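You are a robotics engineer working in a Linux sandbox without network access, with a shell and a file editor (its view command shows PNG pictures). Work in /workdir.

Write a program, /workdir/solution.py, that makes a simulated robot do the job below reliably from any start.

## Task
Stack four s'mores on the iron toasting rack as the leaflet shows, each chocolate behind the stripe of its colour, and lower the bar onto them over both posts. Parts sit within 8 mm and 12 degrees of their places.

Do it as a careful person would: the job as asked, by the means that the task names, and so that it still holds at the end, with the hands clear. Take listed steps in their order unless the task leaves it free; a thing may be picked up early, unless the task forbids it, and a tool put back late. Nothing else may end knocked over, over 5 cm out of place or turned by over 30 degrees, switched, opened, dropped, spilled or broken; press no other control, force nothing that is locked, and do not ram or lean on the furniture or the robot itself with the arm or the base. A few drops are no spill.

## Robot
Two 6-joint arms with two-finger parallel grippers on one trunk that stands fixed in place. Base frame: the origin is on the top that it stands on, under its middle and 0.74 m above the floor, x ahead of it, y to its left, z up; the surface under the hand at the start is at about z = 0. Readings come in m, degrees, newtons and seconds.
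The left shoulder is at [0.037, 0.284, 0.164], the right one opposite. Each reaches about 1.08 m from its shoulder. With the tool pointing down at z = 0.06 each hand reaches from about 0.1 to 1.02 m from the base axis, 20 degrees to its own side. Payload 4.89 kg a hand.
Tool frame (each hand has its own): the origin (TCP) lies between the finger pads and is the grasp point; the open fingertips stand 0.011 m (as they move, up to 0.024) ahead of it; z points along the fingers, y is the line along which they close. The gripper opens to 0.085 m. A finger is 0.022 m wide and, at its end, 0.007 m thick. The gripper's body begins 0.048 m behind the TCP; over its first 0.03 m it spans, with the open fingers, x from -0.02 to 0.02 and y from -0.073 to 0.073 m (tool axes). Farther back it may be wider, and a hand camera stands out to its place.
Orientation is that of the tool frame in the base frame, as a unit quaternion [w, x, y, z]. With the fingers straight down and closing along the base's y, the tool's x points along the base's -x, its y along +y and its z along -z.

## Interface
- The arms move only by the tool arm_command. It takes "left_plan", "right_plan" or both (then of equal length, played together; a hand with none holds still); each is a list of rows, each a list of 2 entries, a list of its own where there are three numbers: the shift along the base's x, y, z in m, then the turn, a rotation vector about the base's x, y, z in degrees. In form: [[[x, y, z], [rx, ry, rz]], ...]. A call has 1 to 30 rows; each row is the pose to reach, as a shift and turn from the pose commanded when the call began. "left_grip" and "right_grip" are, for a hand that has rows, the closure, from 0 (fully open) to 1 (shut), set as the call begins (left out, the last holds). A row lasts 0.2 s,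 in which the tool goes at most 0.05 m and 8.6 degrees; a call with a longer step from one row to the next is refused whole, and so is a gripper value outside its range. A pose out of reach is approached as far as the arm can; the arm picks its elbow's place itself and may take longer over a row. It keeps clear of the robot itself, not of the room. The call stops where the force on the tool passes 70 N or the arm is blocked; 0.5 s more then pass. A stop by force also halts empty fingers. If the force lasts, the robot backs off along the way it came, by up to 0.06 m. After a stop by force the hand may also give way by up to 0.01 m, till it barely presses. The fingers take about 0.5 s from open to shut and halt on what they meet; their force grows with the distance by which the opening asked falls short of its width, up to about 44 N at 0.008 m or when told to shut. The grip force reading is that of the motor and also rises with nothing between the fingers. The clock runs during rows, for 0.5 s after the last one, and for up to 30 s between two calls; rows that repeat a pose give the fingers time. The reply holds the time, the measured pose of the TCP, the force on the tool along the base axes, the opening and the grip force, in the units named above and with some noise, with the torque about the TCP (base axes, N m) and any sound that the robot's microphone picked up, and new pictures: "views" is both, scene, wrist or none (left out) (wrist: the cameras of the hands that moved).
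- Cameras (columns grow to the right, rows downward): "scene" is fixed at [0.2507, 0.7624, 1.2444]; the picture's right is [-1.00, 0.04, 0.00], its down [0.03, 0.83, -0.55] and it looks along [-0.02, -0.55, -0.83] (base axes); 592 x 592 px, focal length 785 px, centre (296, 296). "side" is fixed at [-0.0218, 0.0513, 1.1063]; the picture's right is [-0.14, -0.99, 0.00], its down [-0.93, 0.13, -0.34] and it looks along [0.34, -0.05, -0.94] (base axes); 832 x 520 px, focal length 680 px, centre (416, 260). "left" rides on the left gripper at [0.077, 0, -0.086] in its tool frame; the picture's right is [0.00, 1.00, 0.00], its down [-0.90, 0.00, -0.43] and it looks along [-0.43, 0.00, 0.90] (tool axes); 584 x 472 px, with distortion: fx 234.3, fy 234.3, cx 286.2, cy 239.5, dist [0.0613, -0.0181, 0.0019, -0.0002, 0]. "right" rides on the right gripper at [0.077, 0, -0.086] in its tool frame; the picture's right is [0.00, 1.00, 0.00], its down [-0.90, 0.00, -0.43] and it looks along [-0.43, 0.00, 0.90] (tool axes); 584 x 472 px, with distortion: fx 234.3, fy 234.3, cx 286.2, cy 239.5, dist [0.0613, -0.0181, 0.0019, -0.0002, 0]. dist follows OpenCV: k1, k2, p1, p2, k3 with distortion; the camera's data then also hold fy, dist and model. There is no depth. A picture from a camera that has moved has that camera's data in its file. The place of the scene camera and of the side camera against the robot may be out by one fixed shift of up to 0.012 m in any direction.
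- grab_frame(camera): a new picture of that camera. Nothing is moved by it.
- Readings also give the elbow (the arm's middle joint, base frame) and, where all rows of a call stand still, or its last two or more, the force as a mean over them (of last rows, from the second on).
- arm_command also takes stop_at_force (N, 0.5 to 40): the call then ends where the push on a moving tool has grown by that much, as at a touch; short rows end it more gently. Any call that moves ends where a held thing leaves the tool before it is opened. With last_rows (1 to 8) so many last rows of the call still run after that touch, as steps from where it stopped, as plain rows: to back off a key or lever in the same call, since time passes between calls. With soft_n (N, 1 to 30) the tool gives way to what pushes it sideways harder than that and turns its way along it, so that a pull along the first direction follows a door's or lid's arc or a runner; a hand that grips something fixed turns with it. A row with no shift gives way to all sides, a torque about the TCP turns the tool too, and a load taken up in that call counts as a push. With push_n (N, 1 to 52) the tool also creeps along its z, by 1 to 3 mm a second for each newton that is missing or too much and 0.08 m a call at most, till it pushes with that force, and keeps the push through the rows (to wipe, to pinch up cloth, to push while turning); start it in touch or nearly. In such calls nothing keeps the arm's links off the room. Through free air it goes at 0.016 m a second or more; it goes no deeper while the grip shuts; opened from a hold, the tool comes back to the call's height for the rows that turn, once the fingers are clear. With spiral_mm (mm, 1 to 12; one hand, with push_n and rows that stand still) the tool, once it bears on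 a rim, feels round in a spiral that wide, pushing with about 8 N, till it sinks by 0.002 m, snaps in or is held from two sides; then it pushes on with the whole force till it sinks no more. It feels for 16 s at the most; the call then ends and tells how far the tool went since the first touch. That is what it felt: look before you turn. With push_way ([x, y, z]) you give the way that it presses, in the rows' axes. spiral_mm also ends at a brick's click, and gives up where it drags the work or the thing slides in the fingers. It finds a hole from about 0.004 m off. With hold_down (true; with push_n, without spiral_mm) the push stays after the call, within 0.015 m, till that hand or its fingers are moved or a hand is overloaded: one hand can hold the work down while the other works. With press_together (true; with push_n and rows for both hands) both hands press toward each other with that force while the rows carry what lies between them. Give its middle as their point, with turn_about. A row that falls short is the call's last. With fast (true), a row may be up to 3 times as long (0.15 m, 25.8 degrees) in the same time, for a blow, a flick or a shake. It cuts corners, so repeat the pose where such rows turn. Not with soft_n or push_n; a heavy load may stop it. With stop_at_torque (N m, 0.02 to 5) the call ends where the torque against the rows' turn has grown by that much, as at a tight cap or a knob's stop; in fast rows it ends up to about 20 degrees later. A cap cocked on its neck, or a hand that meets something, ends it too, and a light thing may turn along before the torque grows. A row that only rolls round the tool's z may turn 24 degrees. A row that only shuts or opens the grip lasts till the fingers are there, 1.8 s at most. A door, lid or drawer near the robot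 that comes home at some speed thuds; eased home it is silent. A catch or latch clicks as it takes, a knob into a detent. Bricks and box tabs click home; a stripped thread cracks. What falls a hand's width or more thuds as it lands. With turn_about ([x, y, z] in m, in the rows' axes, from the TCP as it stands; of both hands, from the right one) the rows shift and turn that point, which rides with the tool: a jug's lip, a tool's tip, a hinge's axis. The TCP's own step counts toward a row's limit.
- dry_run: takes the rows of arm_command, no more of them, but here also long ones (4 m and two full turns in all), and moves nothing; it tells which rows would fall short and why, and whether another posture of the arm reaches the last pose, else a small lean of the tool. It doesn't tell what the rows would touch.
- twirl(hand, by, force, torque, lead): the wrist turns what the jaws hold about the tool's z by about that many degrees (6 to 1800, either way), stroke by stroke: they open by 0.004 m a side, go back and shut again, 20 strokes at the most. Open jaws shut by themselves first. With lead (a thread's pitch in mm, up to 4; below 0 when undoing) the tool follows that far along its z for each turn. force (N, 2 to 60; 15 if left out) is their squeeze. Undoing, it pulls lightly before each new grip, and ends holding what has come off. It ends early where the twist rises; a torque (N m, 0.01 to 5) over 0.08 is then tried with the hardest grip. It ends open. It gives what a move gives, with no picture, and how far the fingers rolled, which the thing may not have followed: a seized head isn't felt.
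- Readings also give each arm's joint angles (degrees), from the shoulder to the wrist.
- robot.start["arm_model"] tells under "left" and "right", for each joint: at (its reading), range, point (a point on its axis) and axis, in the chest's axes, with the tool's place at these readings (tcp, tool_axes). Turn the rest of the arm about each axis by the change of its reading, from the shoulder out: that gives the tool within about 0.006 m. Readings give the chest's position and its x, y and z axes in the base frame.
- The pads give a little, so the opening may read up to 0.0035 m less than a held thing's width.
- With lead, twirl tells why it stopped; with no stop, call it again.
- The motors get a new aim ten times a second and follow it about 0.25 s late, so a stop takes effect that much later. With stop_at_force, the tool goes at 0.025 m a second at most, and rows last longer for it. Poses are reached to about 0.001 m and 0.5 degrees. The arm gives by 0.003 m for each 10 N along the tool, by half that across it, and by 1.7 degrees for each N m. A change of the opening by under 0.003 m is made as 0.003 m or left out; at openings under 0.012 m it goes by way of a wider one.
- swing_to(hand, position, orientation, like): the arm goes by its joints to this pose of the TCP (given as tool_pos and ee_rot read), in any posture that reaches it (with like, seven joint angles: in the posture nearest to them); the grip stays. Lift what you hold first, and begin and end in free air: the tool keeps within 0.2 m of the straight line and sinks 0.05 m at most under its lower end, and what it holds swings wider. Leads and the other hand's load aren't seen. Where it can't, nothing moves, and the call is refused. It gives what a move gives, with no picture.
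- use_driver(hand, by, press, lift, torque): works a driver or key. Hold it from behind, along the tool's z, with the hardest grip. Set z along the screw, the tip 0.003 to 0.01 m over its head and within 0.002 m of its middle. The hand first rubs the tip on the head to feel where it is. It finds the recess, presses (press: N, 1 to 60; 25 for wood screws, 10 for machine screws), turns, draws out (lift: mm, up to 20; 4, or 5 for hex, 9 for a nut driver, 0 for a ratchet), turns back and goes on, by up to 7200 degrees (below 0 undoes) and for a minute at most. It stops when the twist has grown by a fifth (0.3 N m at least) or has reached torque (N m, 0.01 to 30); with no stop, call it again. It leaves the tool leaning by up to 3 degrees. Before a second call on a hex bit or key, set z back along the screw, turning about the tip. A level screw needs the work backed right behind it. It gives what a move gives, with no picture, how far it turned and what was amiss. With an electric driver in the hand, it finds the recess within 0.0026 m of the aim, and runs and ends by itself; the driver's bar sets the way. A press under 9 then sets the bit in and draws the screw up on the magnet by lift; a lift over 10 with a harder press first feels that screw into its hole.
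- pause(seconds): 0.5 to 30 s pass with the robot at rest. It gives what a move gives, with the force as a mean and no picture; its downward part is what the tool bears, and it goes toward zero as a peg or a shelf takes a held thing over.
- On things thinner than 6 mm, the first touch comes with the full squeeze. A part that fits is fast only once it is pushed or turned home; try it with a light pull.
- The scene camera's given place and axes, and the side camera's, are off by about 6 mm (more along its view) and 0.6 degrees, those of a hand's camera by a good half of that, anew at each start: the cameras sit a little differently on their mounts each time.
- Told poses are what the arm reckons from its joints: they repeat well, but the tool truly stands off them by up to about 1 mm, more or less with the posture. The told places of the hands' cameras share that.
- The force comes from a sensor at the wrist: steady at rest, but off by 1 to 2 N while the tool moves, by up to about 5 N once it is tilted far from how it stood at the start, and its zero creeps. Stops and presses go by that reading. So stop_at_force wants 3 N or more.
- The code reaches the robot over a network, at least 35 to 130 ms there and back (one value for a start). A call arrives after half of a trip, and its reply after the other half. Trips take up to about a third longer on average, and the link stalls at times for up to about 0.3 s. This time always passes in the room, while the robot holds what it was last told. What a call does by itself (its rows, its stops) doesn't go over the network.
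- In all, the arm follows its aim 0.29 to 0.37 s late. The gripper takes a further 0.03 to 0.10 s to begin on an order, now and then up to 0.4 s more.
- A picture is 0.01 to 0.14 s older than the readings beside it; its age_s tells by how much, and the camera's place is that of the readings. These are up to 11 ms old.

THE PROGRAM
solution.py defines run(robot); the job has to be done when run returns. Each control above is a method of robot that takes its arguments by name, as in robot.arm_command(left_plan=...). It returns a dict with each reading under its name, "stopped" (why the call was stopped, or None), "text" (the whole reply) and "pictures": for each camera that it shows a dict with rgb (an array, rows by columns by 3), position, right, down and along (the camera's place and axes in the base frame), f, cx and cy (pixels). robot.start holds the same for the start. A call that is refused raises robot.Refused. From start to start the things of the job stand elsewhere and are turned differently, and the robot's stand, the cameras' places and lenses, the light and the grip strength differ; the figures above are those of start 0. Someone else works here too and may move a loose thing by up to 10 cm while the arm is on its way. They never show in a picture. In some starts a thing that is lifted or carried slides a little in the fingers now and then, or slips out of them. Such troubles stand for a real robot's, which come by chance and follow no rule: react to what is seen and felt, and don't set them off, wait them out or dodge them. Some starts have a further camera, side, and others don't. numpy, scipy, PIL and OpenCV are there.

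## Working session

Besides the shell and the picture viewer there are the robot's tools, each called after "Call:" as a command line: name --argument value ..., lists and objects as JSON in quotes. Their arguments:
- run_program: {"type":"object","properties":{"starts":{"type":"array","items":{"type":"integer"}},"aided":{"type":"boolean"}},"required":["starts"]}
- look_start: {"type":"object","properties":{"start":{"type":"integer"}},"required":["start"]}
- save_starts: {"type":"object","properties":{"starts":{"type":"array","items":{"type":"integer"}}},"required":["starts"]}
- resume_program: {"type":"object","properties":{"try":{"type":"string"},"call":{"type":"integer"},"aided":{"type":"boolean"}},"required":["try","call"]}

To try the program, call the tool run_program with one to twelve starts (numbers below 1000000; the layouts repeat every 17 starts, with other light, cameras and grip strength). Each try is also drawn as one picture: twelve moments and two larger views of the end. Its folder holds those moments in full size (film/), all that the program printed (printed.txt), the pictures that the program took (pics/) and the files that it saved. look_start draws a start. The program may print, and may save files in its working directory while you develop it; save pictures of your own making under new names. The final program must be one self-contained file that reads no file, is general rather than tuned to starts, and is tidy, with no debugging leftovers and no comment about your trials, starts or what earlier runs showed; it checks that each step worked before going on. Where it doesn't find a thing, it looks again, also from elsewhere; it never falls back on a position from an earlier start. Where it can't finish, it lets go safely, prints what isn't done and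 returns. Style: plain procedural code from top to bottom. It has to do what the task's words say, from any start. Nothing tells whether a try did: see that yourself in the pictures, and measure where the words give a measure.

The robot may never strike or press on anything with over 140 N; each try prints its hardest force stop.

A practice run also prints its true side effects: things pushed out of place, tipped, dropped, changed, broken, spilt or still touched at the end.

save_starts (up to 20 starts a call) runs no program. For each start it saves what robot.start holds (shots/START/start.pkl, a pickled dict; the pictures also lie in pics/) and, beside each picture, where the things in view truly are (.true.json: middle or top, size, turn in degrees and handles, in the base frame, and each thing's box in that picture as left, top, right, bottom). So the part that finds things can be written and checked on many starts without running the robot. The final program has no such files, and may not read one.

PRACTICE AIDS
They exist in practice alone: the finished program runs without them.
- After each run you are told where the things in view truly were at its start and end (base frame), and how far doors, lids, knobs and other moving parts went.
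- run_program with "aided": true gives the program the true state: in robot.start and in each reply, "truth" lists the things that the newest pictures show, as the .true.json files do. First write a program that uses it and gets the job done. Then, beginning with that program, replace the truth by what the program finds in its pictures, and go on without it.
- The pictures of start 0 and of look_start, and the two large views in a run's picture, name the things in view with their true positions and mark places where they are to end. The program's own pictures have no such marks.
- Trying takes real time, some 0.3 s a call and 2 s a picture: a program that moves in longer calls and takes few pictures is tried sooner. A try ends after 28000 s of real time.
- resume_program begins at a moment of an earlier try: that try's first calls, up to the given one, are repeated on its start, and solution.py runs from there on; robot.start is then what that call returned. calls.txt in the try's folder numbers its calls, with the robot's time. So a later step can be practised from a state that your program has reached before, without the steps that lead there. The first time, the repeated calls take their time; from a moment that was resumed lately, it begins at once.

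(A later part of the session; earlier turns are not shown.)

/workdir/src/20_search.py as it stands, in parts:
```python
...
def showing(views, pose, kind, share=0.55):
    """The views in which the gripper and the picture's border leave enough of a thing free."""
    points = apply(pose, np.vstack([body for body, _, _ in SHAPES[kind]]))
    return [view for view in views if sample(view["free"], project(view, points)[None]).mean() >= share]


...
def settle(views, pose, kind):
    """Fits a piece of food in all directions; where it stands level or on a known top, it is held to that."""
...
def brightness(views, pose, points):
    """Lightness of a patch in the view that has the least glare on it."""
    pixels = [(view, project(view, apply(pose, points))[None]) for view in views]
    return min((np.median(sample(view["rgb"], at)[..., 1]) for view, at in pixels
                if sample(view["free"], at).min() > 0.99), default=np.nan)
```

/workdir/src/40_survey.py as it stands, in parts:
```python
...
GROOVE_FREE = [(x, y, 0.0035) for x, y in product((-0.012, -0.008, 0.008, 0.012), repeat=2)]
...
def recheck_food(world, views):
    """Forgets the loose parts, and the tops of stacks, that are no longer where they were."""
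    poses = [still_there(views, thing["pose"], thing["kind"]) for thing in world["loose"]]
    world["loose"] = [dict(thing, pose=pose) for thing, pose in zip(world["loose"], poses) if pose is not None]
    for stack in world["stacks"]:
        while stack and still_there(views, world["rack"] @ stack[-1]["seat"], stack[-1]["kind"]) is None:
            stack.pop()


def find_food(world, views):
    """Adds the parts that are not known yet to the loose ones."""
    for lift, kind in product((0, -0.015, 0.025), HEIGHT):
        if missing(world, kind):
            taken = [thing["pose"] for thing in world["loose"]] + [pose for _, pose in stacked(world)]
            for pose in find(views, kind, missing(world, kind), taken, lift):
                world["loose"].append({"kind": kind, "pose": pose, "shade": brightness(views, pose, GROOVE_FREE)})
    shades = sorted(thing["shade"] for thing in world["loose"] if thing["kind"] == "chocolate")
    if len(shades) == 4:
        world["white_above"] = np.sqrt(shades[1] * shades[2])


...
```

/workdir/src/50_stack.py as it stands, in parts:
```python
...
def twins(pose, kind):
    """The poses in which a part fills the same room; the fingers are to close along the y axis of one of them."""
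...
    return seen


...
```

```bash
            for z in (pose[:3, 2], -pose[:3, 2]) for y in (level, -level)]


def hold(kind, lean):
    """The tool's pose in the frame of the part that it holds. The fingertips end above the part's underside."""
    axes = pointing_down(0, lean)
    if kind == "marshmallow":
        tips = 0.005 * axes[:, 2]
    else:
        underside = 0.005 if kind == "bar" else -HEIGHT[kind] / 2
        tips = np.array([0, 0, underside + 0.0005 + 0.011 * abs(axes[2, 0])])
    return frame(tips - tip_depth(WIDTH[kind]) * axes[:, 2], axes)


def burden(world, hand, tool, kind, points):
    """How awkward it is for a hand to grip or free a part at this pose; infinite where it can't."""
    lean = np.degrees(np.arccos(np.clip(-tool[2, 2], -1, 1)))
    cost = strain(hand, tool) + (lean / 15) ** 2 if lean < 63 else np.inf
    if cost == np.inf or any(hand == who and gap(tool, pose) < 0.015 and np.abs(tool - pose)[:3, :3].max() < 0.1
                             for who, pose in world["refused"]):
        return np.inf
    room = clearance(tool, hand_boxes(WIDTH[kind], WIDTH[kind] + PLAY), points)
    return cost + 600 * max(0.007 - room, 0) if room > 0 else np.inf


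def covered(pose, kind, points):
    """Whether something lies in the room of a part at this pose, or above it."""
    local = np.abs(apply(inverse(levelled(pose)), points[points[:, 2] > pose[2, 3]])[:, :2])
    reach = np.linalg.norm(local, axis=1) if kind == "marshmallow" else local.max(1)
    return bool((reach < WIDTH[kind] / 2 - 0.003).any())


def ways(world, kind, poses, points, crosswise=None):
    """For each hand and lean, the cost and the best of the poses. The fingers had best close along crosswise."""
    best = {}
    for hand, lean in product(SIDE, LEANS):
        grip = hold(kind, lean)
        costs = [burden(world, hand, pose @ grip, kind, points)
                 + (0 if crosswise is None else 1 - abs(pose[:3, 1] @ crosswise)) for pose in poses]
        best[hand, lean] = min(costs), poses[int(np.argmin(costs))]
    return best


def plan(world, layer):
    """The next move for a layer, chosen so that the moves that are left stay easy; None if there is none."""
    kind = LAYERS[layer]
    things = [thing for thing in world["loose"] if thing["kind"] == kind]
    bays = [bay for bay, stack in enumerate(world["stacks"]) if len(stack) == layer]
    picks = [ways(world, kind, twins(thing["pose"], kind), obstacles(world, thing)) for thing in things]
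    costs, moves = np.full((len(things), len(bays)), 1000.0), {}
    for column, bay in enumerate(bays):
        goal = world["rack"] @ seat(bay, layer)
        lying_there = min(things, key=lambda thing: gap(thing["pose"], goal), default=None)
        places = ways(world, kind, twins(goal, kind), obstacles(world, lying_there), world["rack"][:3, 1])
        for row, (thing, pick) in enumerate(zip(things, picks)):
            points = obstacles(world, thing)
            if suits(world, thing, bay) and not covered(goal, kind, points) and not covered(thing["pose"], kind, points):
                total = {way: pick[way][0] + places[way][0] + 0.5 * (way[0] != world["hand"]) for way in pick}
                way = min(total, key=total.get)
                costs[row, column] = min(total[way], 1000)
                moves[row, column] = {"thing": thing, "bay": bay, "hand": way[0], "hold": hold(kind, way[1]),
                                      "from": pick[way][1], "to": places[way][1]}
    chosen = min(zip(*linear_sum_assignment(costs)), key=lambda cell: costs[cell], default=None)
    return moves[chosen] if chosen and costs[chosen] < 1000 else None


def loaded_boxes(kind, grip):
    """The boxes of a hand with one more for the part that it holds."""
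    points = apply(inverse(grip), SOLIDS[kind])
    return np.concatenate([hand_boxes(WIDTH[kind], WIDTH[kind]), [[points.min(0), points.max(0)]]])


def can_do(world, job):
    """Whether the arm has a way to the part and on to its place; a pose that it lacks is noted as refused."""
    hand, thing = job["hand"], job["thing"]
    start = here = tool_pose(world, hand)
    path = []
    for end in ("from", "to"):
        tool = job[end] @ job["hold"]
        boxes = hand_boxes(0.03, 0.085) if end == "from" else loaded_boxes(thing["kind"], job["hold"])
        leg = route(world, hand, here, raised(tool, HOVER), boxes, thing if end == "to" else None)
        if leg:
            path += [leg[k] for k in np.linspace(0, len(leg) - 1, 10).astype(int)] + [tool]
        if not leg or "fall short" in world["robot"].dry_run(**{hand + "_plan": rows_of(start, path)})["text"]:
            world["refused"].append((hand, tool))
            return False
        here = raised(tool, HOVER)
    return True


# ---------------------------------------------------------------- stacking

def without_parts(view, parts):
    """A view in which the parts, given as kind and pose, are masked out."""
    free = view["free"].copy()
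    for kind, pose in parts:
        for body, _, _ in SHAPES[kind]:
            blot(view, free, apply(pose, body))
    return dict(view, free=free)


def see_rack(world, view, held=()):
    """The rack's pose in a view from just above it."""
    view = without_parts(view, stacked(world) + list(held))
    rack = fit_pose([view], world["rack"], SHAPES["rack"], (0.0005, 0.0005, 0, 0, 0, 0.1), (4, 3, 2))
    if likeness(view, rack, "rack") < 0.55 or gap(rack, world["rack"]) > 0.003:
        raise Trouble("the rack has moved")
    return rack


def see_again(view, pose, kind, within):
    """A part's pose in a view from close by, where it is about where it should be."""
    seen = slide_to_fit([view], pose, kind)
    if likeness(view, seen, kind) < 0.6 or gap(seen, pose) > within:
        raise Trouble(f"the {kind} is not where it was")
    return seen


def pick_up(world, job):
    """Grips a part and lifts it; notes the tool pose at which it can be put back."""
    hand, thing, kind = job["hand"], job["thing"], job["thing"]["kind"]
    view, = travel(world, {hand: raised(job["from"] @ job["hold"], HOVER)}, WIDTH[kind] + PLAY, look=True)
    pose = see_again(view, job["from"], kind, 0.008)
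    left, _ = lower(world, hand, pose @ job["hold"], look=True)
    if left > (0.008 if kind == "marshmallow" else 0.002):
        world["refused"].append((hand, pose @ job["hold"]))
        raise Trouble(f"the fingers met something beside the {kind}")
    thing["pose"] = pose = see_again(view_of(world, hand), pose, kind, 0.003)
    set_fingers(world, hand, GRIP[kind])
    tool = tool_pose(world, hand)
    world["held"] = {"hand": hand, "kind": kind, "back": tool, "hold": job["hold"]}
    if not holding(world):
        raise Trouble(f"the fingers missed the {kind}")
    job["hold"] = inverse(shifted(pose, tool[:3, 1] * ((tool[:3, 3] - pose[:3, 3]) @ tool[:3, 1]))) @ tool


def holding(world):
    held = world["held"]
    return world["now"][held["hand"] + "_grasp_force"] > 1.5


def let_go(world, look=False):
    """Opens the fingers and draws the hand back."""
    hand, kind = world["held"]["hand"], world["held"]["kind"]
    set_fingers(world, hand, WIDTH[kind] + PLAY)
    world["held"] = None
    tool = tool_pose(world, hand)
    return move(world, {hand: straight(tool, raised(tool, HOVER), 0.01)}, look=look)


def nearest_twin(goal, pose, kind):
    """The goal, turned about the vertical to that of its twins which is nearest to the pose."""
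    off = wrap(yaw_of(pose) - yaw_of(goal))
    return goal @ frame(rotation=turn(z=off if kind == "marshmallow" else 90 * round(off / 90)))


def see_in_hand(view, expected, kind):
    """The pose of the part between the fingers."""
    pose = fit_pose([view], expected, SHAPES[kind], (0.003, 0.003, 0.002, 0, 0, 0), (8, 5, 3, 2))
    if likeness(view, pose, kind) < 0.55:
        raise Trouble(f"the {kind} has slipped in the fingers")
    return pose


def set_down(world, job, layer):
    """Carries the held part to its bay, sets it down there and gives its pose as seen afterwards."""
    hand, thing, kind = job["hand"], job["thing"], job["thing"]["kind"]
    path = route(world, hand, tool_pose(world, hand), raised(job["to"] @ job["hold"], HOVER),
                 loaded_boxes(kind, job["hold"]), thing)
    if not path:
        raise Trouble("there is no clear way to the rack")
    view, = move(world, {hand: path}, look=True)
    if not holding(world):
        raise Trouble(f"the {kind} has slipped out of the fingers")
    pose = see_in_hand(view, view["tool"] @ inverse(job["hold"]), kind)
    goal = nearest_twin(see_rack(world, view, [(kind, pose)]) @ seat(job["bay"], layer), pose, kind)
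    left, _ = lower(world, hand, raised(goal, 0.0005) @ inverse(pose) @ view["tool"])
    if left > 0.003:
        raise Trouble(f"the {kind} met something above its place")
    thing["pose"] = goal
    view, = let_go(world, look=True)
    thing["pose"] = see_again(view, goal, kind, 0.012)


def accept(world, thing):
    """Counts a loose part as stacked if it sits well on a bay that needs it."""
    local = inverse(world["rack"]) @ thing["pose"]
    for bay, stack in enumerate(world["stacks"]):
        if suits(world, thing, bay):
            goal = seat(bay, len(stack))
            if (gap(local, goal) < 0.005 and abs(local[2, 3] - goal[2, 3]) < 0.002 and tilt_of(local) < 1
                    and (thing["kind"] == "marshmallow" or abs(wrap(yaw_of(local), 90)) < 7)):
                stack.append(dict(thing, seat=local))
                world["loose"] = [other for other in world["loose"] if other is not thing]


def stack_all(world):
    """Builds the four s'mores, one layer on all of them before the next."""
    for thing in sorted(world["loose"], key=lambda thing: thing["pose"][2, 3]):
        accept(world, thing)
    for _ in range(80):
        layer = min(len(stack) for stack in world["stacks"])
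        if layer == len(LAYERS):
            return
        job = plan(world, layer)
        if job is None:
            raise Trouble(f"no {LAYERS[layer]} can be brought to the rack")
        park(world, other_hand(job["hand"]))
        if can_do(world, job):
            world["hand"] = job["hand"]
            pick_up(world, job)
            set_down(world, job, layer)
            accept(world, job["thing"])
    raise Trouble("the parts do not stay in their places")
E
cat > src/70_run.py <<'E'


# ---------------------------------------------------------------- the job

def recover(world):
    """Puts back what a hand still holds, and takes both hands out of the way."""
    held = world["held"]
    if held and holding(world):
        hand, back = held["hand"], held["back"]
        path = route(world, hand, tool_pose(world, hand), raised(back, HOVER), loaded_boxes(held["kind"], held["hold"]))
        if path:
            follow(world, {hand: path})
        lower(world, hand, back)
    if held:
        let_go(world)
    for hand in (world["hand"], other_hand(world["hand"])):
        park(world, hand)


def run(robot):
    world = {"robot": robot, "now": dict(robot.start), "mounts": {}, "refused": [], "hand": "left", "held": None,
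             "rack": None, "bar": None, "leaflet": None, "loose": [], "stacks": [[] for _ in BAYS],
             "white_bays": None, "white_above": 90}
    for attempt in range(8):
        try:
            if attempt:
                recover(world)
            survey(world)
            stack_all(world)
            recover(world)
            print("Done.")
            return
        except Trouble as trouble:
            print(f"Starting over from a new survey: {trouble}.")
E
cat > src/90_debug.py <<'E'


# ======== DEVELOPMENT ONLY
import time, pickle, functools, traceback
np.set_printoptions(precision=1, suppress=True, linewidth=200)
_T0 = time.time(); _LOG = []; _W = {}
def _p(*a): print(f"[{time.time()-_T0:4.0f}s t={_W['w']['now']['t']:.0f}]", *a, flush=True)
def _f(P): return None if P is None else f"({P[0,3]*1e3:.1f},{P[1,3]*1e3:.1f},{P[2,3]*1e3:.1f} yaw {yaw_of(P):.1f} tilt {tilt_of(P):.0f})"
def _wrap(name, after=None, before=None):
    f = globals()[name]
    def g(*a, **k):
        if before: before(*a, **k)
        r = f(*a, **k)
        if after: after(r, *a, **k)
        return r
    globals()[name] = g
def _truth(P, kind):
    n = {'rack': 'iron', 'cracker': 'graham', 'chocolate': 'choc', 'marshmallow': 'marsh', 'bar': 'bar'}[kind]
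    T = [t for t in _W['w']['now'].get('truth') or [] if n in t['name']]
    if not T: return ''
    t = min(T, key=lambda t: np.linalg.norm(P[:3, 3] - t['centre']))
    return f" TRUTH-est {(t['centre']-P[:3,3])*1e3} yaw {wrap(t['yaw']-yaw_of(P),90):.1f} tilt {t['tilt']}"
def _view(r, world, hand):
    r['id'] = len(_LOG)
    p = world['now']['pictures'][hand]
    _LOG.append(dict(hand=hand, picture={k: v for k, v in p.items() if k != 'rgb'}, png=cv2.imencode('.png', p['rgb'])[1], tool=r['tool'],
                     opening=world['now'][hand + '_grip_width'], truth=world['now'].get('truth'), t=world['now']['t'], notes=[]))
_wrap('view_of', _view)
def _note(view, *a): _LOG[view['id']]['notes'].append(a)
_wrap('survey', lambda r, w: _p('survey: rack', _f(w['rack']), 'bar', _f(w['bar']), 'leaflet', _f(w['leaflet']), 'white', w['white_bays'], 'stacks', [len(s) for s in w['stacks']], '\n   ' + '\n   '.join(f"{t['kind']} {_f(t['pose'])} {t['shade']:.0f}" for t in w['loose'])), lambda w: _W.update(w=w))
_wrap('calibrate', lambda r, w, h, v: _p('calibrated', h, w['mounts'][h][:3, 3] * 1e3, turn_of(w['mounts'][h][:3, :3]), _f(w['rack'])))
_wrap('can_do', lambda r, w, j: _p('JOB' if r else 'refused', j['hand'], j['thing']['kind'], _f(j['from']), '-> bay', j.get('bay'), _f(j['to']), 'lean', round(tilt_of(j['hold']))))
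_wrap('lower', lambda r, w, h, g, **k: _p('  lowered: left %.1f' % (r[0] * 1e3), r[1], 'off', (tool_pose(w, h)[:3, 3] - g[:3, 3]) * 1e3, 'F', w['now'][h + '_force']))
_wrap('set_fingers', lambda r, w, h, o: _p('  fingers', o, w['now'][h + '_grip_width'], w['now'][h + '_grasp_force'], 'F', w['now'][h + '_force']))
def _again(view, pose, kind, within):
    s = slide_to_fit([view], pose, kind); _note(view, 'again', kind, pose, within)
    _p('  see', view['id'], (s[:3, 3] - pose[:3, 3]) * 1e3, 'yaw %.1f like %.2f' % (wrap(yaw_of(s) - yaw_of(pose)), likeness(view, s, kind)), _truth(s, kind))
_wrap('see_again', None, _again)
_wrap('see_in_hand', lambda r, v, e, kind: _p('  in hand', v['id'], (r[:3, 3] - e[:3, 3]) @ v['tool'][:3, :3] * 1e3, 'tilt %.1f like %.2f' % (tilt_of(r), likeness(v, r, kind)), 'grip', _W['w']['now'][v['hand'] + '_grasp_force'], _truth(r, kind)), lambda v, e, kind: _note(v, 'hand', kind, e))
_wrap('see_rack', lambda r, w, v, held=(): _p('  rack', (r[:3, 3] - w['rack'][:3, 3]) * 1e3, '%.2f like %.2f' % (yaw_of(r) - yaw_of(w['rack']), likeness(without_parts(v, stacked(w) + list(held)), r, 'rack'))), lambda w, v, held=(): _note(v, 'rack', w['rack'], stacked(w) + list(held)))
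_run = run
def run(robot):
    try:
        _run(robot)
    except Exception:
        print(traceback.format_exc())
    w = {k: v for k, v in _W['w'].items() if k not in ('robot', 'now')}
    pickle.dump((_LOG, w), open('log.pkl', 'wb'))
    _p('end')
E
cat > build.sh <<'E'
#!/bin/sh
cd /workdir
if [ "$1" = final ]; then cat src/[0-8]*.py > solution.py; else cat src/*.py > solution.py; fi
python3 -m py_compile solution.py && wc -l solution.py
E
chmod +x build.sh; ./build.sh
cat > t.py <<'E'
from lib import *
import sys
cv2.setNumThreads(1)
class R: pass
for s,V,T in data(True,only=eval(sys.argv[1])):
    V=V[:8]; t0=time.time()
    world = {"mounts": {}, "refused": [], "hand": "left", "held": None,"rack": None, "bar": None, "leaflet": None, "loose": [], "stacks": [[] for _ in BAYS],"white_bays": None, "white_above": 90}
    for kind in ("leaflet", "rack", "bar"): world[kind]=next(iter(find(V, kind, 1)), None)
    t1=time.time()
    read_stripes(world,V); find_food(world,V); t2=time.time()
    print(s,[missing(world,k) for k in HEIGHT],world['white_bays'],world['white_above'],t1-t0,t2-t1)
    pickle.dump(world,open(f'w{s}.pkl','wb'))
    for layer in range(4):
        for i in range(4):
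            t0=time.time(); j=plan(world,layer); t1=time.time()
            if not j: print('none'); break
            a,b=[raised(j[e]@j['hold'],HOVER) for e in ('from','to')]
            r=route(world,j['hand'],a,b,loaded_boxes(j['thing']['kind'],j['hold']),j['thing'])
            print(j['hand'],j['thing']['kind'],j['from'][:3,3]*1000,round(yaw_of(j['from'])),j['bay'],round(yaw_of(j['to'])),'lean',round(tilt_of(j['hold'])),r and (len(r),round(max(p[2,3] for p in r),3)),round(t1-t0,1),round(time.time()-t1,1),flush=True)
            j['thing']['pose']=j['to']; world['hand']=j['hand']; accept(world,j['thing'])
E
(timeout 570 python3 t.py [43] >o1.txt 2>&1 &  timeout 570 python3 t.py [47] > o2.txt 2>&1; wait); cat o1.txt o2.txt
```

```text
1093 solution.py
43 [0, 0, 0] [np.False_, np.True_, np.False_, np.True_] 82.97915 22.49541187286377 16.786028385162354
left cracker [ 333.11 -159.18   18.25] 4 2 -86 lean 0 (24, np.float64(0.125)) 0.6 0.0
left cracker [333.98 550.68  18.25] 7 3 -86 lean 0 (22, np.float64(0.1)) 0.4 0.0
right cracker [335.5  -59.32  18.25] 6 1 94 lean 0 (21, np.float64(0.1)) 0.3 0.0
right cracker [ 246.74 -163.81   18.25] 85 0 94 lean 0 (23, np.float64(0.125)) 0.2 0.0
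right chocolate [434.04 320.93  18.5 ] 0 0 94 lean 0 (22, np.float64(0.1)) 0.4 0.0
left chocolate [433.2  477.85  18.5 ] 89 3 -86 lean 0 (35, np.float64(0.1)) 0.3 0.0
left chocolate [432.91 398.86  18.5 ] 4 2 -86 lean 0 (22, np.float64(0.1)) 0.2 0.0
left chocolate [432.85 537.06  13.69] 0 1 94 lean 12 (25, np.float64(0.1)) 0.1 0.0
left marshmallow [424.64 199.24  15.  ] -9 2 -86 lean 0 (19, np.float64(0.1)) 1.1 0.0
left marshmallow [ 140.26 -142.7    15.  ] 62 3 -86 lean 0 (32, np.float64(0.125)) 0.8 0.0
right marshmallow [ 554.79 -163.82   15.  ] 1 1 94 lean 0 (21, np.float64(0.1)) 0.5 0.0
right marshmallow [ 351.96 -255.73   15.  ] 0 0 94 lean 0 (25, np.float64(0.1)) 0.2 0.0
right cracker [251.57 -69.69  18.25] 2 3 -86 lean 0 (21, np.float64(0.125)) 0.5 0.0
left cracker [346.67 464.52  18.25] -91 2 -86 lean 0 (15, np.float64(0.11)) 0.3 0.0
left cracker [249.87 560.72  18.25] -174 1 94 lean 12 (24, np.float64(0.112)) 0.2 0.0
right cracker [257.84 471.76  18.25] 101 0 94 lean 12 (11, np.float64(0.125)) 0.1 0.0
47 [0, 0, 0] [np.False_, np.True_, np.False_, np.True_] 87.21433 22.406186819076538 16.73405385017395
left cracker [ 341.08 -362.71   18.25] 0 0 -78 lean 0 (22, np.float64(0.125)) 0.6 0.0
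left cracker [339.46 276.69  18.25] 85 1 -78 lean 0 (33, np.float64(0.1)) 0.5 0.0
left cracker [ 252.27 -283.22   18.25] -82 2 -78 lean 0 (15, np.float64(0.125)) 0.3 0.0
left cracker [ 337.51 -272.95   18.25] 2 3 -78 lean 0 (22, np.float64(0.125)) 0.2 0.0
left chocolate [434.47 266.05  18.5 ] 0 1 -78 lean 0 (20, np.float64(0.1)) 0.4 0.0
left chocolate [434.62 338.5   18.5 ] 0 3 -78 lean 0 (24, np.float64(0.1)) 0.3 0.0
left chocolate [434.69 193.19  18.5 ] 0 0 -78 lean 0 (20, np.float64(0.1)) 0.3 0.0
left chocolate [434.6  120.07  18.5 ] 0 2 -78 lean 0 (20, np.float64(0.1)) 0.1 0.0
left marshmallow [406.59 -35.11  15.  ] 3 1 -78 lean 0 (19, np.float64(0.1)) 1.3 0.0
left marshmallow [428.69  21.64  15.  ] -2 2 -78 lean 0 (19, np.float64(0.1)) 0.9 0.0
left marshmallow [ 524.78 -323.25   15.  ] 2 3 -78 lean 0 (21, np.float64(0.125)) 0.5 0.0
left marshmallow [450.42 -64.94  16.01] -85 0 -78 lean 48 (23, np.float64(0.125)) 0.2 0.1
left cracker [ 252.56 -359.41   18.25] -1 0 -78 lean 0 (20, np.float64(0.125)) 0.5 0.0
left cracker [340.9  358.19  18.25] 91 1 -78 lean 0 (33, np.float64(0.11)) 0.4 0.0
right cracker [258.3  274.03  18.25] 87 3 -78 lean 0 (33, np.float64(0.11)) 0.2 0.0
right cracker [256.97 366.2   18.25] 2 2 -78 lean 0 (19, np.float64(0.11)) 0.1 0.0
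```

```bash
cd /workdir; python3 - <<'E'
s=open('src/50_stack.py').read()
s=s.replace('''    pose = see_again(view, job["from"], kind, 0.008)
''','''    pose = see_again(view, job["from"], kind, 0.01)
    pose = settle(showing(thing["views"], pose, kind) + [view], job["from"], kind)
    pose = see_again(view, min(twins(pose, kind), key=lambda twin: np.abs(twin - job["from"]).sum()), kind, 0.003)
''')
s=s.replace('''    thing["pose"] = see_again(view, goal, kind, 0.012)
''','''    thing.update(pose=see_again(view, goal, kind, 0.012), views=[view])
''')
open('src/50_stack.py','w').write(s)
s=open('src/40_survey.py').read()
s=s.replace('''world["loose"] = [dict(thing, pose=pose) for thing, pose in zip(world["loose"], poses) if pose is not None]''','''world["loose"] = [dict(thing, pose=pose, views=views) for thing, pose in zip(world["loose"], poses)
                      if pose is not None]''')
s=s.replace('''world["loose"].append({"kind": kind, "pose": pose, "shade": brightness(views, pose, GROOVE_FREE)})''','''shade = brightness(views, pose, GROOVE_FREE)
                world["loose"].append({"kind": kind, "pose": pose, "views": views, "shade": shade})''')
open('src/40_survey.py','w').write(s)
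s=open('src/90_debug.py').read()
s=s.replace('''    pickle.dump((_LOG, w)''','''    for t in w['loose'] + sum(w['stacks'], []): t.pop('views', None)
    pickle.dump((_LOG, w)''')
open('src/90_debug.py','w').write(s)
E
./build.sh; wc -l src/*
```

```text
1098 solution.py
   17 src/00_head.py
   48 src/05_shapes.py
  191 src/10_core.py
  216 src/20_search.py
  189 src/30_arms.py
  106 src/40_survey.py
  247 src/50_stack.py
   34 src/70_run.py
   50 src/90_debug.py
 1098 total
```

Call:
run_program --starts '[47,43]' --aided true

```text
start 47: the program ran to its end; ended at 369 s after 71 calls; force stops 0; side effects: none; picture: runs/007_start47/film.png
truly, at the start (base frame, m): iron toasting rack middle [0.198, -0.014, 0.038], turned -78.0 degrees; graham cracker middle [0.34, 0.277, 0.018], turned -94.0 degrees; graham cracker middle [0.341, 0.359, 0.018], turned -89.0 degrees; graham cracker middle [0.259, 0.274, 0.018], turned -93.0 degrees; graham cracker middle [0.257, 0.367, 0.018], turned -88.0 degrees; graham cracker middle [0.338, -0.273, 0.018], turned -88.0 degrees; graham cracker middle [0.342, -0.362, 0.018], turned -90.0 degrees; graham cracker middle [0.253, -0.283, 0.018], turned -82.0 degrees; graham cracker middle [0.253, -0.359, 0.018], turned -91.0 degrees; milk chocolate square middle [0.435, 0.12, 0.019], turned -90.0 degrees; white chocolate square middle [0.435, 0.267, 0.019], turned -90.0 degrees; milk chocolate square middle [0.435, 0.193, 0.019], turned -90.0 degrees; white chocolate square middle [0.435, 0.34, 0.019], turned -90.0 degrees; marshmallow middle [0.429, 0.022, 0.015], turned 21.0 degrees; marshmallow middle [0.525, -0.323, 0.015], turned 119.0 degrees; marshmallow middle [0.407, -0.035, 0.015], turned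 101.0 degrees
truly, at the end (base frame, m): iron toasting rack middle [0.198, -0.014, 0.038], turned -78.0 degrees; graham cracker middle [0.34, 0.277, 0.018], turned -94.0 degrees; graham cracker middle [0.341, 0.359, 0.018], turned -89.0 degrees; graham cracker middle [0.259, 0.274, 0.018], turned -93.0 degrees; graham cracker middle [0.257, 0.367, 0.018], turned -88.0 degrees; graham cracker middle [0.338, -0.273, 0.018], turned -88.0 degrees; graham cracker middle [0.342, -0.362, 0.018], turned -90.0 degrees; graham cracker middle [0.253, -0.283, 0.018], turned -82.0 degrees; graham cracker middle [0.253, -0.359, 0.018], turned -91.0 degrees; milk chocolate square middle [0.435, 0.12, 0.019], turned -90.0 degrees; white chocolate square middle [0.435, 0.267, 0.019], turned -90.0 degrees; milk chocolate square middle [0.435, 0.193, 0.019], turned -90.0 degrees; white chocolate square middle [0.435, 0.34, 0.019], turned -90.0 degrees; marshmallow middle [0.429, 0.022, 0.015], turned 21.0 degrees; marshmallow middle [0.525, -0.323, 0.015], turned 119.0 degrees; marshmallow middle [0.407, -0.035, 0.015], turned 101.0 degrees
Starting over from a new survey: the rack is not where it was seen.
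Starting over from a new survey: the rack is not where it was seen.
Starting over from a new survey: the rack is not where it was seen.
Starting over from a new survey: the rack is not where it was seen.
Starting over from a new survey: the rack is not where it was seen.
Starting over from a new survey: the rack is not where it was seen.
Starting over from a new survey: the rack is not where it was seen.
Starting over from a new survey: the rack is not where it was seen.
[ 456s t=368] end

start 43: the program ran to its end; ended at 649 s after 175 calls; force stops 0; side effects: none; picture: runs/007_start43/film.png
truly, at the start (base frame, m): iron toasting rack middle [0.251, 0.204, 0.038], turned -86.0 degrees; graham cracker middle [0.347, 0.464, 0.018], turned -91.0 degrees; graham cracker middle [0.335, 0.55, 0.018], turned -84.0 degrees; graham cracker middle [0.258, 0.471, 0.018], turned -79.0 degrees; graham cracker middle [0.251, 0.56, 0.018], turned -85.0 degrees; graham cracker middle [0.337, -0.06, 0.018], turned -84.0 degrees; graham cracker middle [0.334, -0.16, 0.018], turned -85.0 degrees; graham cracker middle [0.253, -0.071, 0.018], turned -88.0 degrees; graham cracker middle [0.248, -0.165, 0.018], turned -95.0 degrees; milk chocolate square middle [0.435, 0.321, 0.019], turned -90.0 degrees; white chocolate square middle [0.434, 0.478, 0.019], turned -90.0 degrees; milk chocolate square middle [0.434, 0.398, 0.019], turned -86.0 degrees; white chocolate square middle [0.433, 0.535, 0.019], turned -90.0 degrees; marshmallow middle [0.426, 0.199, 0.015], turned 13.0 degrees; marshmallow middle [0.353, -0.256, 0.015], turned -74.0 degrees; marshmallow middle [0.556, -0.164, 0.015], turned -90.0 degrees
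truly, at the end (base frame, m): iron toasting rack middle [0.251, 0.207, 0.038], turned -86.0 degrees; graham cracker middle [0.347, 0.464, 0.018], turned -91.0 degrees; graham cracker middle [0.258, 0.168, 0.009], turned -176.0 degrees; graham cracker middle [0.258, 0.471, 0.018], turned -79.0 degrees; graham cracker middle [0.251, 0.56, 0.018], turned -85.0 degrees; graham cracker middle [0.247, 0.327, 0.009], turned -176.0 degrees; graham cracker middle [0.253, 0.247, 0.009], turned 4.0 degrees; graham cracker middle [0.265, 0.089, 0.009], turned -176.0 degrees; graham cracker middle [0.248, -0.165, 0.018], turned -95.0 degrees; milk chocolate square middle [0.246, 0.328, 0.016], turned -86.0 degrees; white chocolate square middle [0.254, 0.246, 0.016], turned 4.0 degrees; milk chocolate square middle [0.26, 0.169, 0.016], turned -174.0 degrees; white chocolate square middle [0.265, 0.089, 0.016], turned 93.0 degrees; marshmallow middle [0.258, 0.163, 0.035], turned -68.0 degrees; marshmallow middle [0.353, -0.256, 0.015], turned -74.0 degrees; marshmallow middle [0.556, -0.164, 0.015], turned -90.0 degrees
cracker (246.9,-164.1,18.2 yaw 85.4 tilt 0) 135
   cracker (346.6,464.2,18.2 yaw -0.7 tilt 0) 92
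   cracker (248.7,561.9,15.4 yaw 5.7 tilt 0) 114
   cracker (257.6,471.4,18.2 yaw 10.5 tilt 0) 62
   marshmallow (554.9,-163.4,15.0 yaw 5.4 tilt 0) 177
   marshmallow (352.1,-255.5,15.0 yaw -2.0 tilt 0) 201
   marshmallow (140.3,-143.0,15.0 yaw 7.6 tilt 0) 187
   chocolate (245.5,328.3,15.8 yaw 4.4 tilt 0) 52
   marshmallow (256.6,163.6,33.5 yaw -5.7 tilt 0) 212
   cracker (346.3,457.5,24.6 yaw 0.0 tilt 0) 111
   chocolate (246.5,330.4,24.0 yaw 4.6 tilt 6) 52
   cracker (248.9,-164.1,30.9 yaw 84.8 tilt 0) 138
Starting over from a new survey: no cracker can be brought to the rack.
[ 867s t=604] survey: rack (255.2,208.3,0.0 yaw -85.8 tilt 0) bar (366.6,193.8,0.0 yaw 86.3 tilt 0) leaflet (559.3,128.1,0.0 yaw 6.2 tilt 0) white [np.False_, np.True_, np.False_, np.True_] stacks [0, 2, 0, 2] 
   cracker (247.1,-163.8,18.2 yaw 85.2 tilt 0) 135
   cracker (346.5,464.4,18.2 yaw -0.7 tilt 0) 92
   cracker (249.1,561.8,15.4 yaw 5.9 tilt 0) 114
   cracker (257.6,471.4,18.2 yaw 10.8 tilt 0) 62
   marshmallow (554.6,-163.3,15.0 yaw 5.4 tilt 0) 177
   marshmallow (352.0,-255.4,15.0 yaw -2.0 tilt 0) 201
   marshmallow (140.6,-142.9,15.0 yaw 7.6 tilt 0) 187
   chocolate (245.8,328.2,15.8 yaw 4.4 tilt 0) 52
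   marshmallow (256.9,163.6,33.5 yaw -5.7 tilt 0) 212
   cracker (346.3,457.8,24.6 yaw -0.7 tilt 0) 111
   chocolate (246.8,330.3,24.0 yaw 4.1 tilt 6) 52
   cracker (248.9,-156.1,25.1 yaw 86.5 tilt 0) 133
Starting over from a new survey: no cracker can be brought to the rack.
[ 898s t=649] survey: rack (255.0,208.3,0.0 yaw -85.8 tilt 0) bar (366.4,193.8,0.0 yaw 86.3 tilt 0) leaflet (559.3,128.1,0.0 yaw 6.2 tilt 0) white [np.False_, np.True_, np.False_, np.True_] stacks [0, 2, 0, 2] 
   cracker (247.0,-163.8,18.2 yaw 85.6 tilt 0) 135
   cracker (346.4,464.4,18.2 yaw -0.8 tilt 0) 92
   cracker (248.8,562.0,15.4 yaw 5.8 tilt 0) 114
   cracker (257.7,471.4,18.2 yaw 10.8 tilt 0) 62
   marshmallow (554.6,-163.5,15.0 yaw 5.4 tilt 0) 177
   marshmallow (351.9,-255.6,15.0 yaw -2.0 tilt 0) 201
   marshmallow (140.4,-142.9,15.0 yaw 7.6 tilt 0) 187
   chocolate (245.6,328.3,15.8 yaw 4.2 tilt 0) 52
   marshmallow (256.7,163.8,33.5 yaw -5.7 tilt 0) 212
   cracker (346.2,457.9,24.6 yaw -0.2 tilt 0) 111
   chocolate (246.5,330.3,24.0 yaw 4.1 tilt 6) 52
   cracker (248.8,-156.0,25.1 yaw 86.7 tilt 0) 133
Starting over from a new survey: no cracker can be brought to the rack.
[ 898s t=649] end
```

```bash
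cd /workdir; grep -v "^   " runs/007_start43/printed.txt | cut -c1-190 | head -150
```

```text
[  84s t=60] calibrated left [-0.  -1.8 -0.9] [0.1 0.3 0.1] (255.3,205.0,0.0 yaw -85.8 tilt 0)
[ 112s t=85] calibrated right [ 0.8 -0.  -0.5] [-0.1 -0.2 -0.2] (254.8,204.4,0.0 yaw -85.8 tilt 0)
[ 135s t=85] survey: rack (254.8,204.4,0.0 yaw -85.8 tilt 0) bar (368.7,192.2,0.0 yaw 86.3 tilt 0) leaflet (562.1,126.7,0.0 yaw 6.3 tilt 0) white [np.False_, np.True_, np.False_, np.True_] s
[ 159s t=118] JOB left cracker (333.6,551.6,15.6 yaw 6.5 tilt 0) -> bay 2 (257.7,164.5,9.2 yaw -85.8 tilt 0) lean 0
[ 163s t=123]   see 14 [ 1.2 -1.4  0. ] yaw -0.1 like 0.92  TRUTH-est [ 0.2 -0.3  2.4] yaw -0.4 tilt 0
[ 163s t=123]   see 14 [-0.2 -0.   0. ] yaw -0.2 like 0.82  TRUTH-est [ 1.6 -0.3 -0.3] yaw -0.2 tilt 0
[ 167s t=127]   lowered: left 0.2 None off [ 0.2 -0.3  0.2] F [-0.1, -0.1, 0.3]
[ 167s t=127]   see 15 [-0.2  0.3  0. ] yaw 0.0 like 0.82  TRUTH-est [ 1.8 -0.6 -0.3] yaw -0.2 tilt 0
[ 170s t=128]   fingers 0.0535 0.0562 8.8 F [-0.1, 0.0, 0.4]
[ 178s t=134]   in hand 16 [-1.3 -0.3  1.5] tilt 0.3 like 0.96 grip 8.7  TRUTH-est [ 0.3 -0.6  1.9] yaw -0.3 tilt 0
[ 179s t=134]   rack [0.6 0.5 0. ] -0.03 like 0.81
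[ 184s t=138]   lowered: left -0.1 None off [-0.5 -0.4 -0.1] F [0.1, 0.2, 0.4]
[ 185s t=139]   fingers 0.068 0.0683 0.1 F [0.0, 0.2, 0.4]
[ 187s t=141]   see 17 [-0.7  0.8  0. ] yaw 0.1 like 0.89  TRUTH-est [ 0.5 -0.8 -0.3] yaw -0.2 tilt 0
[ 189s t=141] JOB left cracker (251.7,-70.0,18.2 yaw 2.4 tilt 0) -> bay 3 (263.5,84.8,9.2 yaw -85.8 tilt 0) lean 0
[ 194s t=148]   see 18 [ 0.3 -0.   0. ] yaw -0.7 like 0.80  TRUTH-est [ 1.  -0.9 -0.3] yaw 0.3 tilt 0
[ 194s t=148]   see 18 [ 0.2 -0.   0. ] yaw -0.3 like 0.80  TRUTH-est [ 1.  -0.9 -0.3] yaw 0.3 tilt 0
[ 198s t=152]   lowered: left -0.9 None off [ 0.4 -0.  -0.9] F [0.1, 0.4, 0.3]
[ 198s t=152]   see 19 [-0.1  0.1  0. ] yaw 0.2 like 0.80  TRUTH-est [ 1.2 -1.1 -0.3] yaw 0.0 tilt 0
[ 200s t=153]   fingers 0.0535 0.0562 8.0 F [0.2, 0.3, 0.5]
[ 209s t=159]   in hand 20 [-2.1 -0.1  1.5] tilt 0.2 like 0.95 grip 7.8  TRUTH-est [ 0.2 -0.1  1.7] yaw -0.0 tilt 0
[ 209s t=159]   rack [0.8 0.6 0. ] -0.00 like 0.81
[ 214s t=163]   lowered: left -0.1 None off [ 0.4  0.1 -0.1] F [0.2, -0.1, 0.1]
[ 215s t=164]   fingers 0.068 0.0683 0.1 F [0.2, 0.1, -0.1]
[ 218s t=166]   see 21 [0.2 1.5 0. ] yaw -0.3 like 0.93  TRUTH-est [ 0.5 -1.8 -0.3] yaw 0.1 tilt 0
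[ 225s t=172] refused right cracker (333.2,-159.1,18.2 yaw 4.5 tilt 0) -> bay 1 (251.9,244.3,9.2 yaw 94.2 tilt 0) lean 0
[ 226s t=172] refused right cracker (335.5,-59.5,18.2 yaw 6.0 tilt 0) -> bay 0 (246.0,324.1,9.2 yaw 94.2 tilt 0) lean 0
[ 227s t=172] refused right cracker (333.2,-159.1,18.2 yaw 4.5 tilt 0) -> bay 1 (251.9,244.3,9.2 yaw -85.8 tilt 0) lean 0
[ 228s t=172] refused right cracker (335.5,-59.5,18.2 yaw 6.0 tilt 0) -> bay 0 (246.0,324.1,9.2 yaw -85.8 tilt 0) lean 0
[ 230s t=172] JOB left cracker (333.2,-159.1,18.2 yaw 4.5 tilt 0) -> bay 1 (251.9,244.3,9.2 yaw 94.2 tilt 0) lean 12
[ 238s t=183]   see 22 [0.2 0.4 0. ] yaw -0.0 like 0.88  TRUTH-est [ 0.6 -1.3 -0.3] yaw 0.6 tilt 0
[ 238s t=183]   see 22 [0.1 0.2 0. ] yaw 0.0 like 0.88  TRUTH-est [ 0.6 -1.3 -0.3] yaw 0.6 tilt 0
[ 242s t=187]   lowered: left -0.2 None off [-0.1  0.6 -0.2] F [-0.2, 0.0, 0.0]
[ 242s t=187]   see 23 [-0.5 -0.1  0. ] yaw -0.1 like 0.78  TRUTH-est [ 1.1 -1.2 -0.3] yaw 0.6 tilt 0
[ 244s t=188]   fingers 0.0535 0.0562 7.6 F [-0.3, 0.3, 0.1]
[ 255s t=195]   in hand 24 [-2.4  0.6  1.7] tilt 0.1 like 0.94 grip 8.3  TRUTH-est [ 1.3 -0.8  1.4] yaw -1.2 tilt 0
[ 255s t=195]   rack [0.3 0.1 0. ] 0.02 like 0.81
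[ 261s t=198]   lowered: left -0.6 None off [ 0.5 -0.3 -0.6] F [0.2, 0.9, 0.2]
[ 263s t=200]   fingers 0.068 0.0683 0.1 F [0.0, 1.0, 0.6]
[ 267s t=202]   see 25 [ 0.4 -0.9  0. ] yaw -0.5 like 0.94  TRUTH-est [ 0.4 -0.5 -0.3] yaw 0.3 tilt 0
[ 277s t=208] refused right cracker (335.5,-59.5,18.2 yaw 6.0 tilt 0) -> bay 0 (246.0,324.1,9.2 yaw 94.2 tilt 0) lean 12
[ 279s t=208] refused right cracker (335.5,-59.5,18.2 yaw 6.0 tilt 0) -> bay 0 (246.0,324.1,9.2 yaw 94.2 tilt 0) lean 12
[ 281s t=208] refused right cracker (335.5,-59.5,18.2 yaw 6.0 tilt 0) -> bay 0 (246.0,324.1,9.2 yaw -85.8 tilt 0) lean 12
[ 282s t=208] refused right cracker (335.5,-59.5,18.2 yaw 6.0 tilt 0) -> bay 0 (246.0,324.1,9.2 yaw -85.8 tilt 0) lean 12
[ 283s t=208] refused right cracker (335.5,-59.5,18.2 yaw 6.0 tilt 0) -> bay 0 (246.0,324.1,9.2 yaw 94.2 tilt 0) lean 22
[ 285s t=208] JOB left cracker (335.5,-59.5,18.2 yaw 6.0 tilt 0) -> bay 0 (246.0,324.1,9.2 yaw -85.8 tilt 0) lean 22
[ 295s t=218]   see 26 [0.6 0.1 0. ] yaw -0.0 like 0.90  TRUTH-est [ 0.9 -0.6 -0.3] yaw 0.0 tilt 0
[ 296s t=218]   see 26 [0.5 0.1 0. ] yaw 0.0 like 0.90  TRUTH-est [ 0.9 -0.6 -0.3] yaw 0.0 tilt 0
[ 301s t=222]   lowered: left -0.1 None off [ 0.3 -0.  -0.1] F [0.6, 0.2, 0.4]
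[ 301s t=222]   see 27 [0.2 0.1 0. ] yaw -0.2 like 0.89  TRUTH-est [ 0.7 -0.7 -0.3] yaw 0.2 tilt 0
[ 303s t=224]   fingers 0.0535 0.0562 8.3 F [0.6, 0.2, 0.6]
[ 315s t=231]   in hand 28 [-0.1 -0.2  0.7] tilt 0.4 like 0.89 grip 7.8  TRUTH-est [ 0.4 -1.1  0.2] yaw 0.5 tilt 0
[ 315s t=231]   rack [0.4 0.2 0. ] -0.02 like 0.86
[ 323s t=235]   lowered: left -0.5 None off [ 0.1  0.5 -0.5] F [0.0, 0.9, 0.4]
[ 325s t=236]   fingers 0.068 0.0683 0.0 F [0.3, 0.9, 0.4]
[ 329s t=238]   see 29 [-0.2  0.9  0. ] yaw 0.0 like 0.94  TRUTH-est [ 0.7 -1.2 -0.3] yaw -0.2 tilt 0
[ 330s t=238] JOB left chocolate (431.4,535.0,18.5 yaw 89.6 tilt 0) -> bay 3 (263.5,84.8,16.0 yaw -85.8 tilt 0) lean 0
[ 341s t=248]   see 30 [-0.6 -0.5  0. ] yaw 0.0 like 0.73  TRUTH-est [2.2 0.4 0.5] yaw 0.4 tilt 0
[ 341s t=248]   see 30 [-0.4 -0.4  0. ] yaw -0.2 like 0.72  TRUTH-est [2.2 0.4 0.5] yaw 0.4 tilt 0
[ 345s t=252]   lowered: left -0.7 None off [ 0.6  0.4 -0.7] F [-0.1, 0.2, 0.2]
[ 345s t=252]   see 31 [-0.2  0.   0. ] yaw 0.8 like 0.77  TRUTH-est [2.4 0.4 0.5] yaw -0.4 tilt 0
[ 347s t=254]   fingers 0.0375 0.0398 7.6 F [0.4, 0.4, 0.4]
[ 365s t=263]   in hand 32 [-0.9 -1.   1.7] tilt 0.4 like 0.74 grip 7.3  TRUTH-est [0.6 0.4 1.4] yaw -1.2 tilt 0
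[ 365s t=263]   rack [0.7 0.6 0. ] 0.04 like 0.83
[ 371s t=267]   lowered: left -0.7 None off [ 0.4  0.2 -0.7] F [0.2, 0.2, 0.2]
[ 373s t=268]   fingers 0.052000000000000005 0.0523 0.1 F [0.3, 0.0, 0.2]
[ 375s t=270]   see 33 [-0.1  0.3  0. ] yaw -1.9 like 0.69  TRUTH-est [1.7 0.3 0. ] yaw 0.6 tilt 0
[ 377s t=270] JOB left chocolate (432.5,398.8,18.5 yaw 4.4 tilt 0) -> bay 2 (257.7,164.5,16.0 yaw -85.8 tilt 0) lean 0
[ 383s t=276]   see 34 [-0.1  0.3  0. ] yaw 0.8 like 0.76  TRUTH-est [ 1.6 -1.   0.5] yaw -1.1 tilt 0
[ 383s t=276]   see 34 [-0.1  0.2  0. ] yaw 0.6 like 0.76  TRUTH-est [ 1.6 -1.   0.5] yaw -1.2 tilt 0
[ 387s t=280]   lowered: left 0.1 None off [0.6 0.1 0.1] F [0.1, 0.0, 0.3]
[ 387s t=280]   see 35 [-0.4 -0.   0. ] yaw -1.2 like 0.67  TRUTH-est [ 2.1 -1.   0.5] yaw -0.0 tilt 0
[ 389s t=281]   fingers 0.0375 0.0402 7.8 F [0.0, 0.1, 0.5]
[ 399s t=287]   in hand 36 [-1.9 -0.7  2. ] tilt 0.2 like 0.74 grip 8.2  TRUTH-est [0.8 0.4 1.8] yaw 0.6 tilt 0
[ 399s t=287]   rack [0.8 0.5 0. ] -0.05 like 0.83
[ 404s t=290]   lowered: left -0.1 None off [ 0.6 -0.1 -0.1] F [0.0, 0.0, 0.3]
[ 405s t=292]   fingers 0.052000000000000005 0.0523 0.0 F [-0.1, 0.0, 0.8]
[ 408s t=294]   see 37 [1.3 1.  0. ] yaw 1.4 like 0.83  TRUTH-est [ 0.3 -1.1  0. ] yaw -0.6 tilt 0
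[ 409s t=294] JOB left chocolate (432.9,478.1,18.5 yaw -0.6 tilt 0) -> bay 1 (251.9,244.3,16.0 yaw 94.2 tilt 0) lean 12
[ 414s t=300]   see 38 [ 0.1 -0.4  0. ] yaw 0.2 like 0.80  TRUTH-est [1.  0.3 0.5] yaw 0.4 tilt 0
[ 415s t=300]   see 38 [ 0.1 -0.2  0. ] yaw 0.0 like 0.80  TRUTH-est [1.  0.3 0.5] yaw 0.5 tilt 0
[ 418s t=303]   lowered: left -0.1 None off [-0.2 -0.4 -0.1] F [-0.5, 0.3, 0.3]
[ 418s t=303]   see 39 [-0.  -0.3  0. ] yaw 0.2 like 0.73  TRUTH-est [1.  0.5 0.5] yaw 0.3 tilt 0
[ 420s t=305]   fingers 0.0375 0.0402 7.6 F [-0.3, 0.0, 0.5]
[ 432s t=312]   in hand 40 [-1.3  1.   1.3] tilt 0.1 like 0.82 grip 7.9  TRUTH-est [ 1.2 -1.1  1.4] yaw -0.3 tilt 0
[ 432s t=312]   rack [0.5 0.3 0. ] 0.01 like 0.85
[ 438s t=316]   lowered: left 0.1 None off [ 0.5 -0.2  0.1] F [-0.2, 0.7, 0.2]
[ 440s t=317]   fingers 0.052000000000000005 0.0523 0.1 F [-0.1, 0.4, 0.4]
[ 443s t=319]   see 41 [-0.   0.1  0. ] yaw 1.2 like 0.71  TRUTH-est [ 1.7 -1.7  0. ] yaw -1.4 tilt 0
[ 449s t=325] refused right chocolate (433.6,320.8,18.5 yaw 0.0 tilt 0) -> bay 0 (246.0,324.1,16.0 yaw 4.2 tilt 0) lean 0
[ 453s t=325] refused right chocolate (433.6,320.8,18.5 yaw 0.0 tilt 0) -> bay 0 (246.0,324.1,16.0 yaw -175.8 tilt 0) lean 0
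[ 454s t=325] refused right chocolate (433.6,320.8,18.5 yaw 0.0 tilt 0) -> bay 0 (246.0,324.1,16.0 yaw 4.2 tilt 0) lean 12
[ 457s t=325] refused right chocolate (433.6,320.8,18.5 yaw 0.0 tilt 0) -> bay 0 (246.0,324.1,16.0 yaw -175.8 tilt 0) lean 12
[ 460s t=325] refused right chocolate (433.6,320.8,18.5 yaw 0.0 tilt 0) -> bay 0 (246.0,324.1,16.0 yaw -175.8 tilt 0) lean 12
[ 462s t=325] refused right chocolate (433.6,320.8,18.5 yaw 0.0 tilt 0) -> bay 0 (246.0,324.1,16.0 yaw 4.2 tilt 0) lean 12
[ 462s t=325] JOB left chocolate (433.6,320.8,18.5 yaw 0.0 tilt 0) -> bay 0 (246.0,324.1,16.0 yaw 4.2 tilt 0) lean 12
[ 470s t=332]   see 42 [0.2 0.8 0. ] yaw 0.2 like 0.76  TRUTH-est [ 1.2 -0.6  0.5] yaw -0.3 tilt 0
[ 470s t=332]   see 42 [0.1 0.7 0. ] yaw 0.3 like 0.76  TRUTH-est [ 1.2 -0.6  0.5] yaw -0.2 tilt 0
[ 476s t=336]   lowered: left 0.6 None off [0.2 0.  0.6] F [0.3, 0.1, 0.6]
[ 476s t=336]   see 43 [-0.1  0.3  0. ] yaw -0.7 like 0.70  TRUTH-est [ 1.3 -0.9  0.5] yaw 0.5 tilt 0
[ 478s t=337]   fingers 0.0375 0.0398 7.8 F [0.6, 0.0, 1.1]
[ 485s t=341]   in hand 44 [-1.5  0.   1.8] tilt 0.2 like 0.72 grip 7.9  TRUTH-est [0.  0.1 2.6] yaw 0.5 tilt 0
[ 485s t=341]   rack [0.2 0.1 0. ] 0.01 like 0.93
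[ 492s t=344]   lowered: left 0.3 None off [0.1 0.2 0.3] F [0.2, 0.2, 0.4]
[ 494s t=346]   fingers 0.052000000000000005 0.0515 0.0 F [0.7, -4.1, -0.5]
[ 498s t=348]   see 45 [-0.7  4.6  0. ] yaw 0.4 like 0.76  TRUTH-est [ 0.6 -0.8  0. ] yaw -0.6 tilt 0
[ 501s t=348] JOB left marshmallow (424.6,199.0,15.0 yaw -6.9 tilt 0) -> bay 2 (257.7,164.5,34.5 yaw -85.8 tilt 0) lean 0
[ 504s t=352]   see 46 [0.4 0.5 0. ] yaw 0.0 like 0.94  TRUTH-est [ 1.  -0.4  0. ] yaw 19.9 tilt 0
[ 504s t=352]   see 46 [0.4 0.3 0. ] yaw 0.0 like 0.93  TRUTH-est [ 1.  -0.4  0. ] yaw 19.2 tilt 0
[ 509s t=356]   lowered: left -0.2 None off [-0.3  0.3 -0.2] F [0.0, 0.2, 0.4]
[ 509s t=356]   see 47 [-0.7  0.2  0. ] yaw 0.0 like 0.86  TRUTH-est [ 1.7 -0.7  0. ] yaw 19.2 tilt 0
[ 511s t=358]   fingers 0.028 0.0289 2.2 F [0.0, 0.2, 0.8]
Starting over from a new survey: the marshmallow has slipped out of the fingers.
[ 523s t=364]   fingers 0.044 0.0437 0.0 F [0.0, 0.7, 0.4]
[ 589s t=387] survey: rack (255.0,208.2,0.0 yaw -85.8 tilt 0) bar (366.4,193.7,0.0 yaw 86.3 tilt 0) leaflet (559.4,127.9,0.0 yaw 6.2 tilt 0) white [np.False_, np.True_, np.False_, np.True_] 
Starting over from a new survey: no cracker can be brought to the rack.
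[ 665s t=441] survey: rack (255.1,208.1,0.0 yaw -85.8 tilt 0) bar (366.5,193.8,0.0 yaw 86.3 tilt 0) leaflet (559.3,128.1,0.0 yaw 6.2 tilt 0) white [np.False_, np.True_, np.False_, np.True_] 
Starting over from a new survey: no cracker can be brought to the rack.
[ 728s t=487] survey: rack (255.0,208.2,0.0 yaw -85.8 tilt 0) bar (366.4,193.6,0.0 yaw 86.3 tilt 0) leaflet (559.4,127.9,0.0 yaw 6.3 tilt 0) white [np.False_, np.True_, np.False_, np.True_] 
Starting over from a new survey: no cracker can be brought to the rack.
[ 770s t=533] survey: rack (255.1,208.1,0.0 yaw -85.8 tilt 0) bar (366.5,193.8,0.0 yaw 86.3 tilt 0) leaflet (559.3,128.0,0.0 yaw 6.2 tilt 0) white [np.False_, np.True_, np.False_, np.True_] 
Starting over from a new survey: no cracker can be brought to the rack.
[ 815s t=559] survey: rack (254.9,208.3,0.0 yaw -85.8 tilt 0) bar (366.4,193.7,0.0 yaw 86.3 tilt 0) leaflet (559.5,128.0,0.0 yaw 6.2 tilt 0) white [np.False_, np.True_, np.False_, np.True_] 
Starting over from a new survey: no cracker can be brought to the rack.
[ 867s t=604] survey: rack (255.2,208.3,0.0 yaw -85.8 tilt 0) bar (366.6,193.8,0.0 yaw 86.3 tilt 0) leaflet (559.3,128.1,0.0 yaw 6.2 tilt 0) white [np.False_, np.True_, np.False_, np.True_] 
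Starting over from a new survey: no cracker can be brought to the rack.
[ 898s t=649] survey: rack (255.0,208.3,0.0 yaw -85.8 tilt 0) bar (366.4,193.8,0.0 yaw 86.3 tilt 0) leaflet (559.3,128.1,0.0 yaw 6.2 tilt 0) white [np.False_, np.True_, np.False_, np.True_] 
Starting over from a new survey: no cracker can be brought to the rack.
[ 898s t=649] end
```

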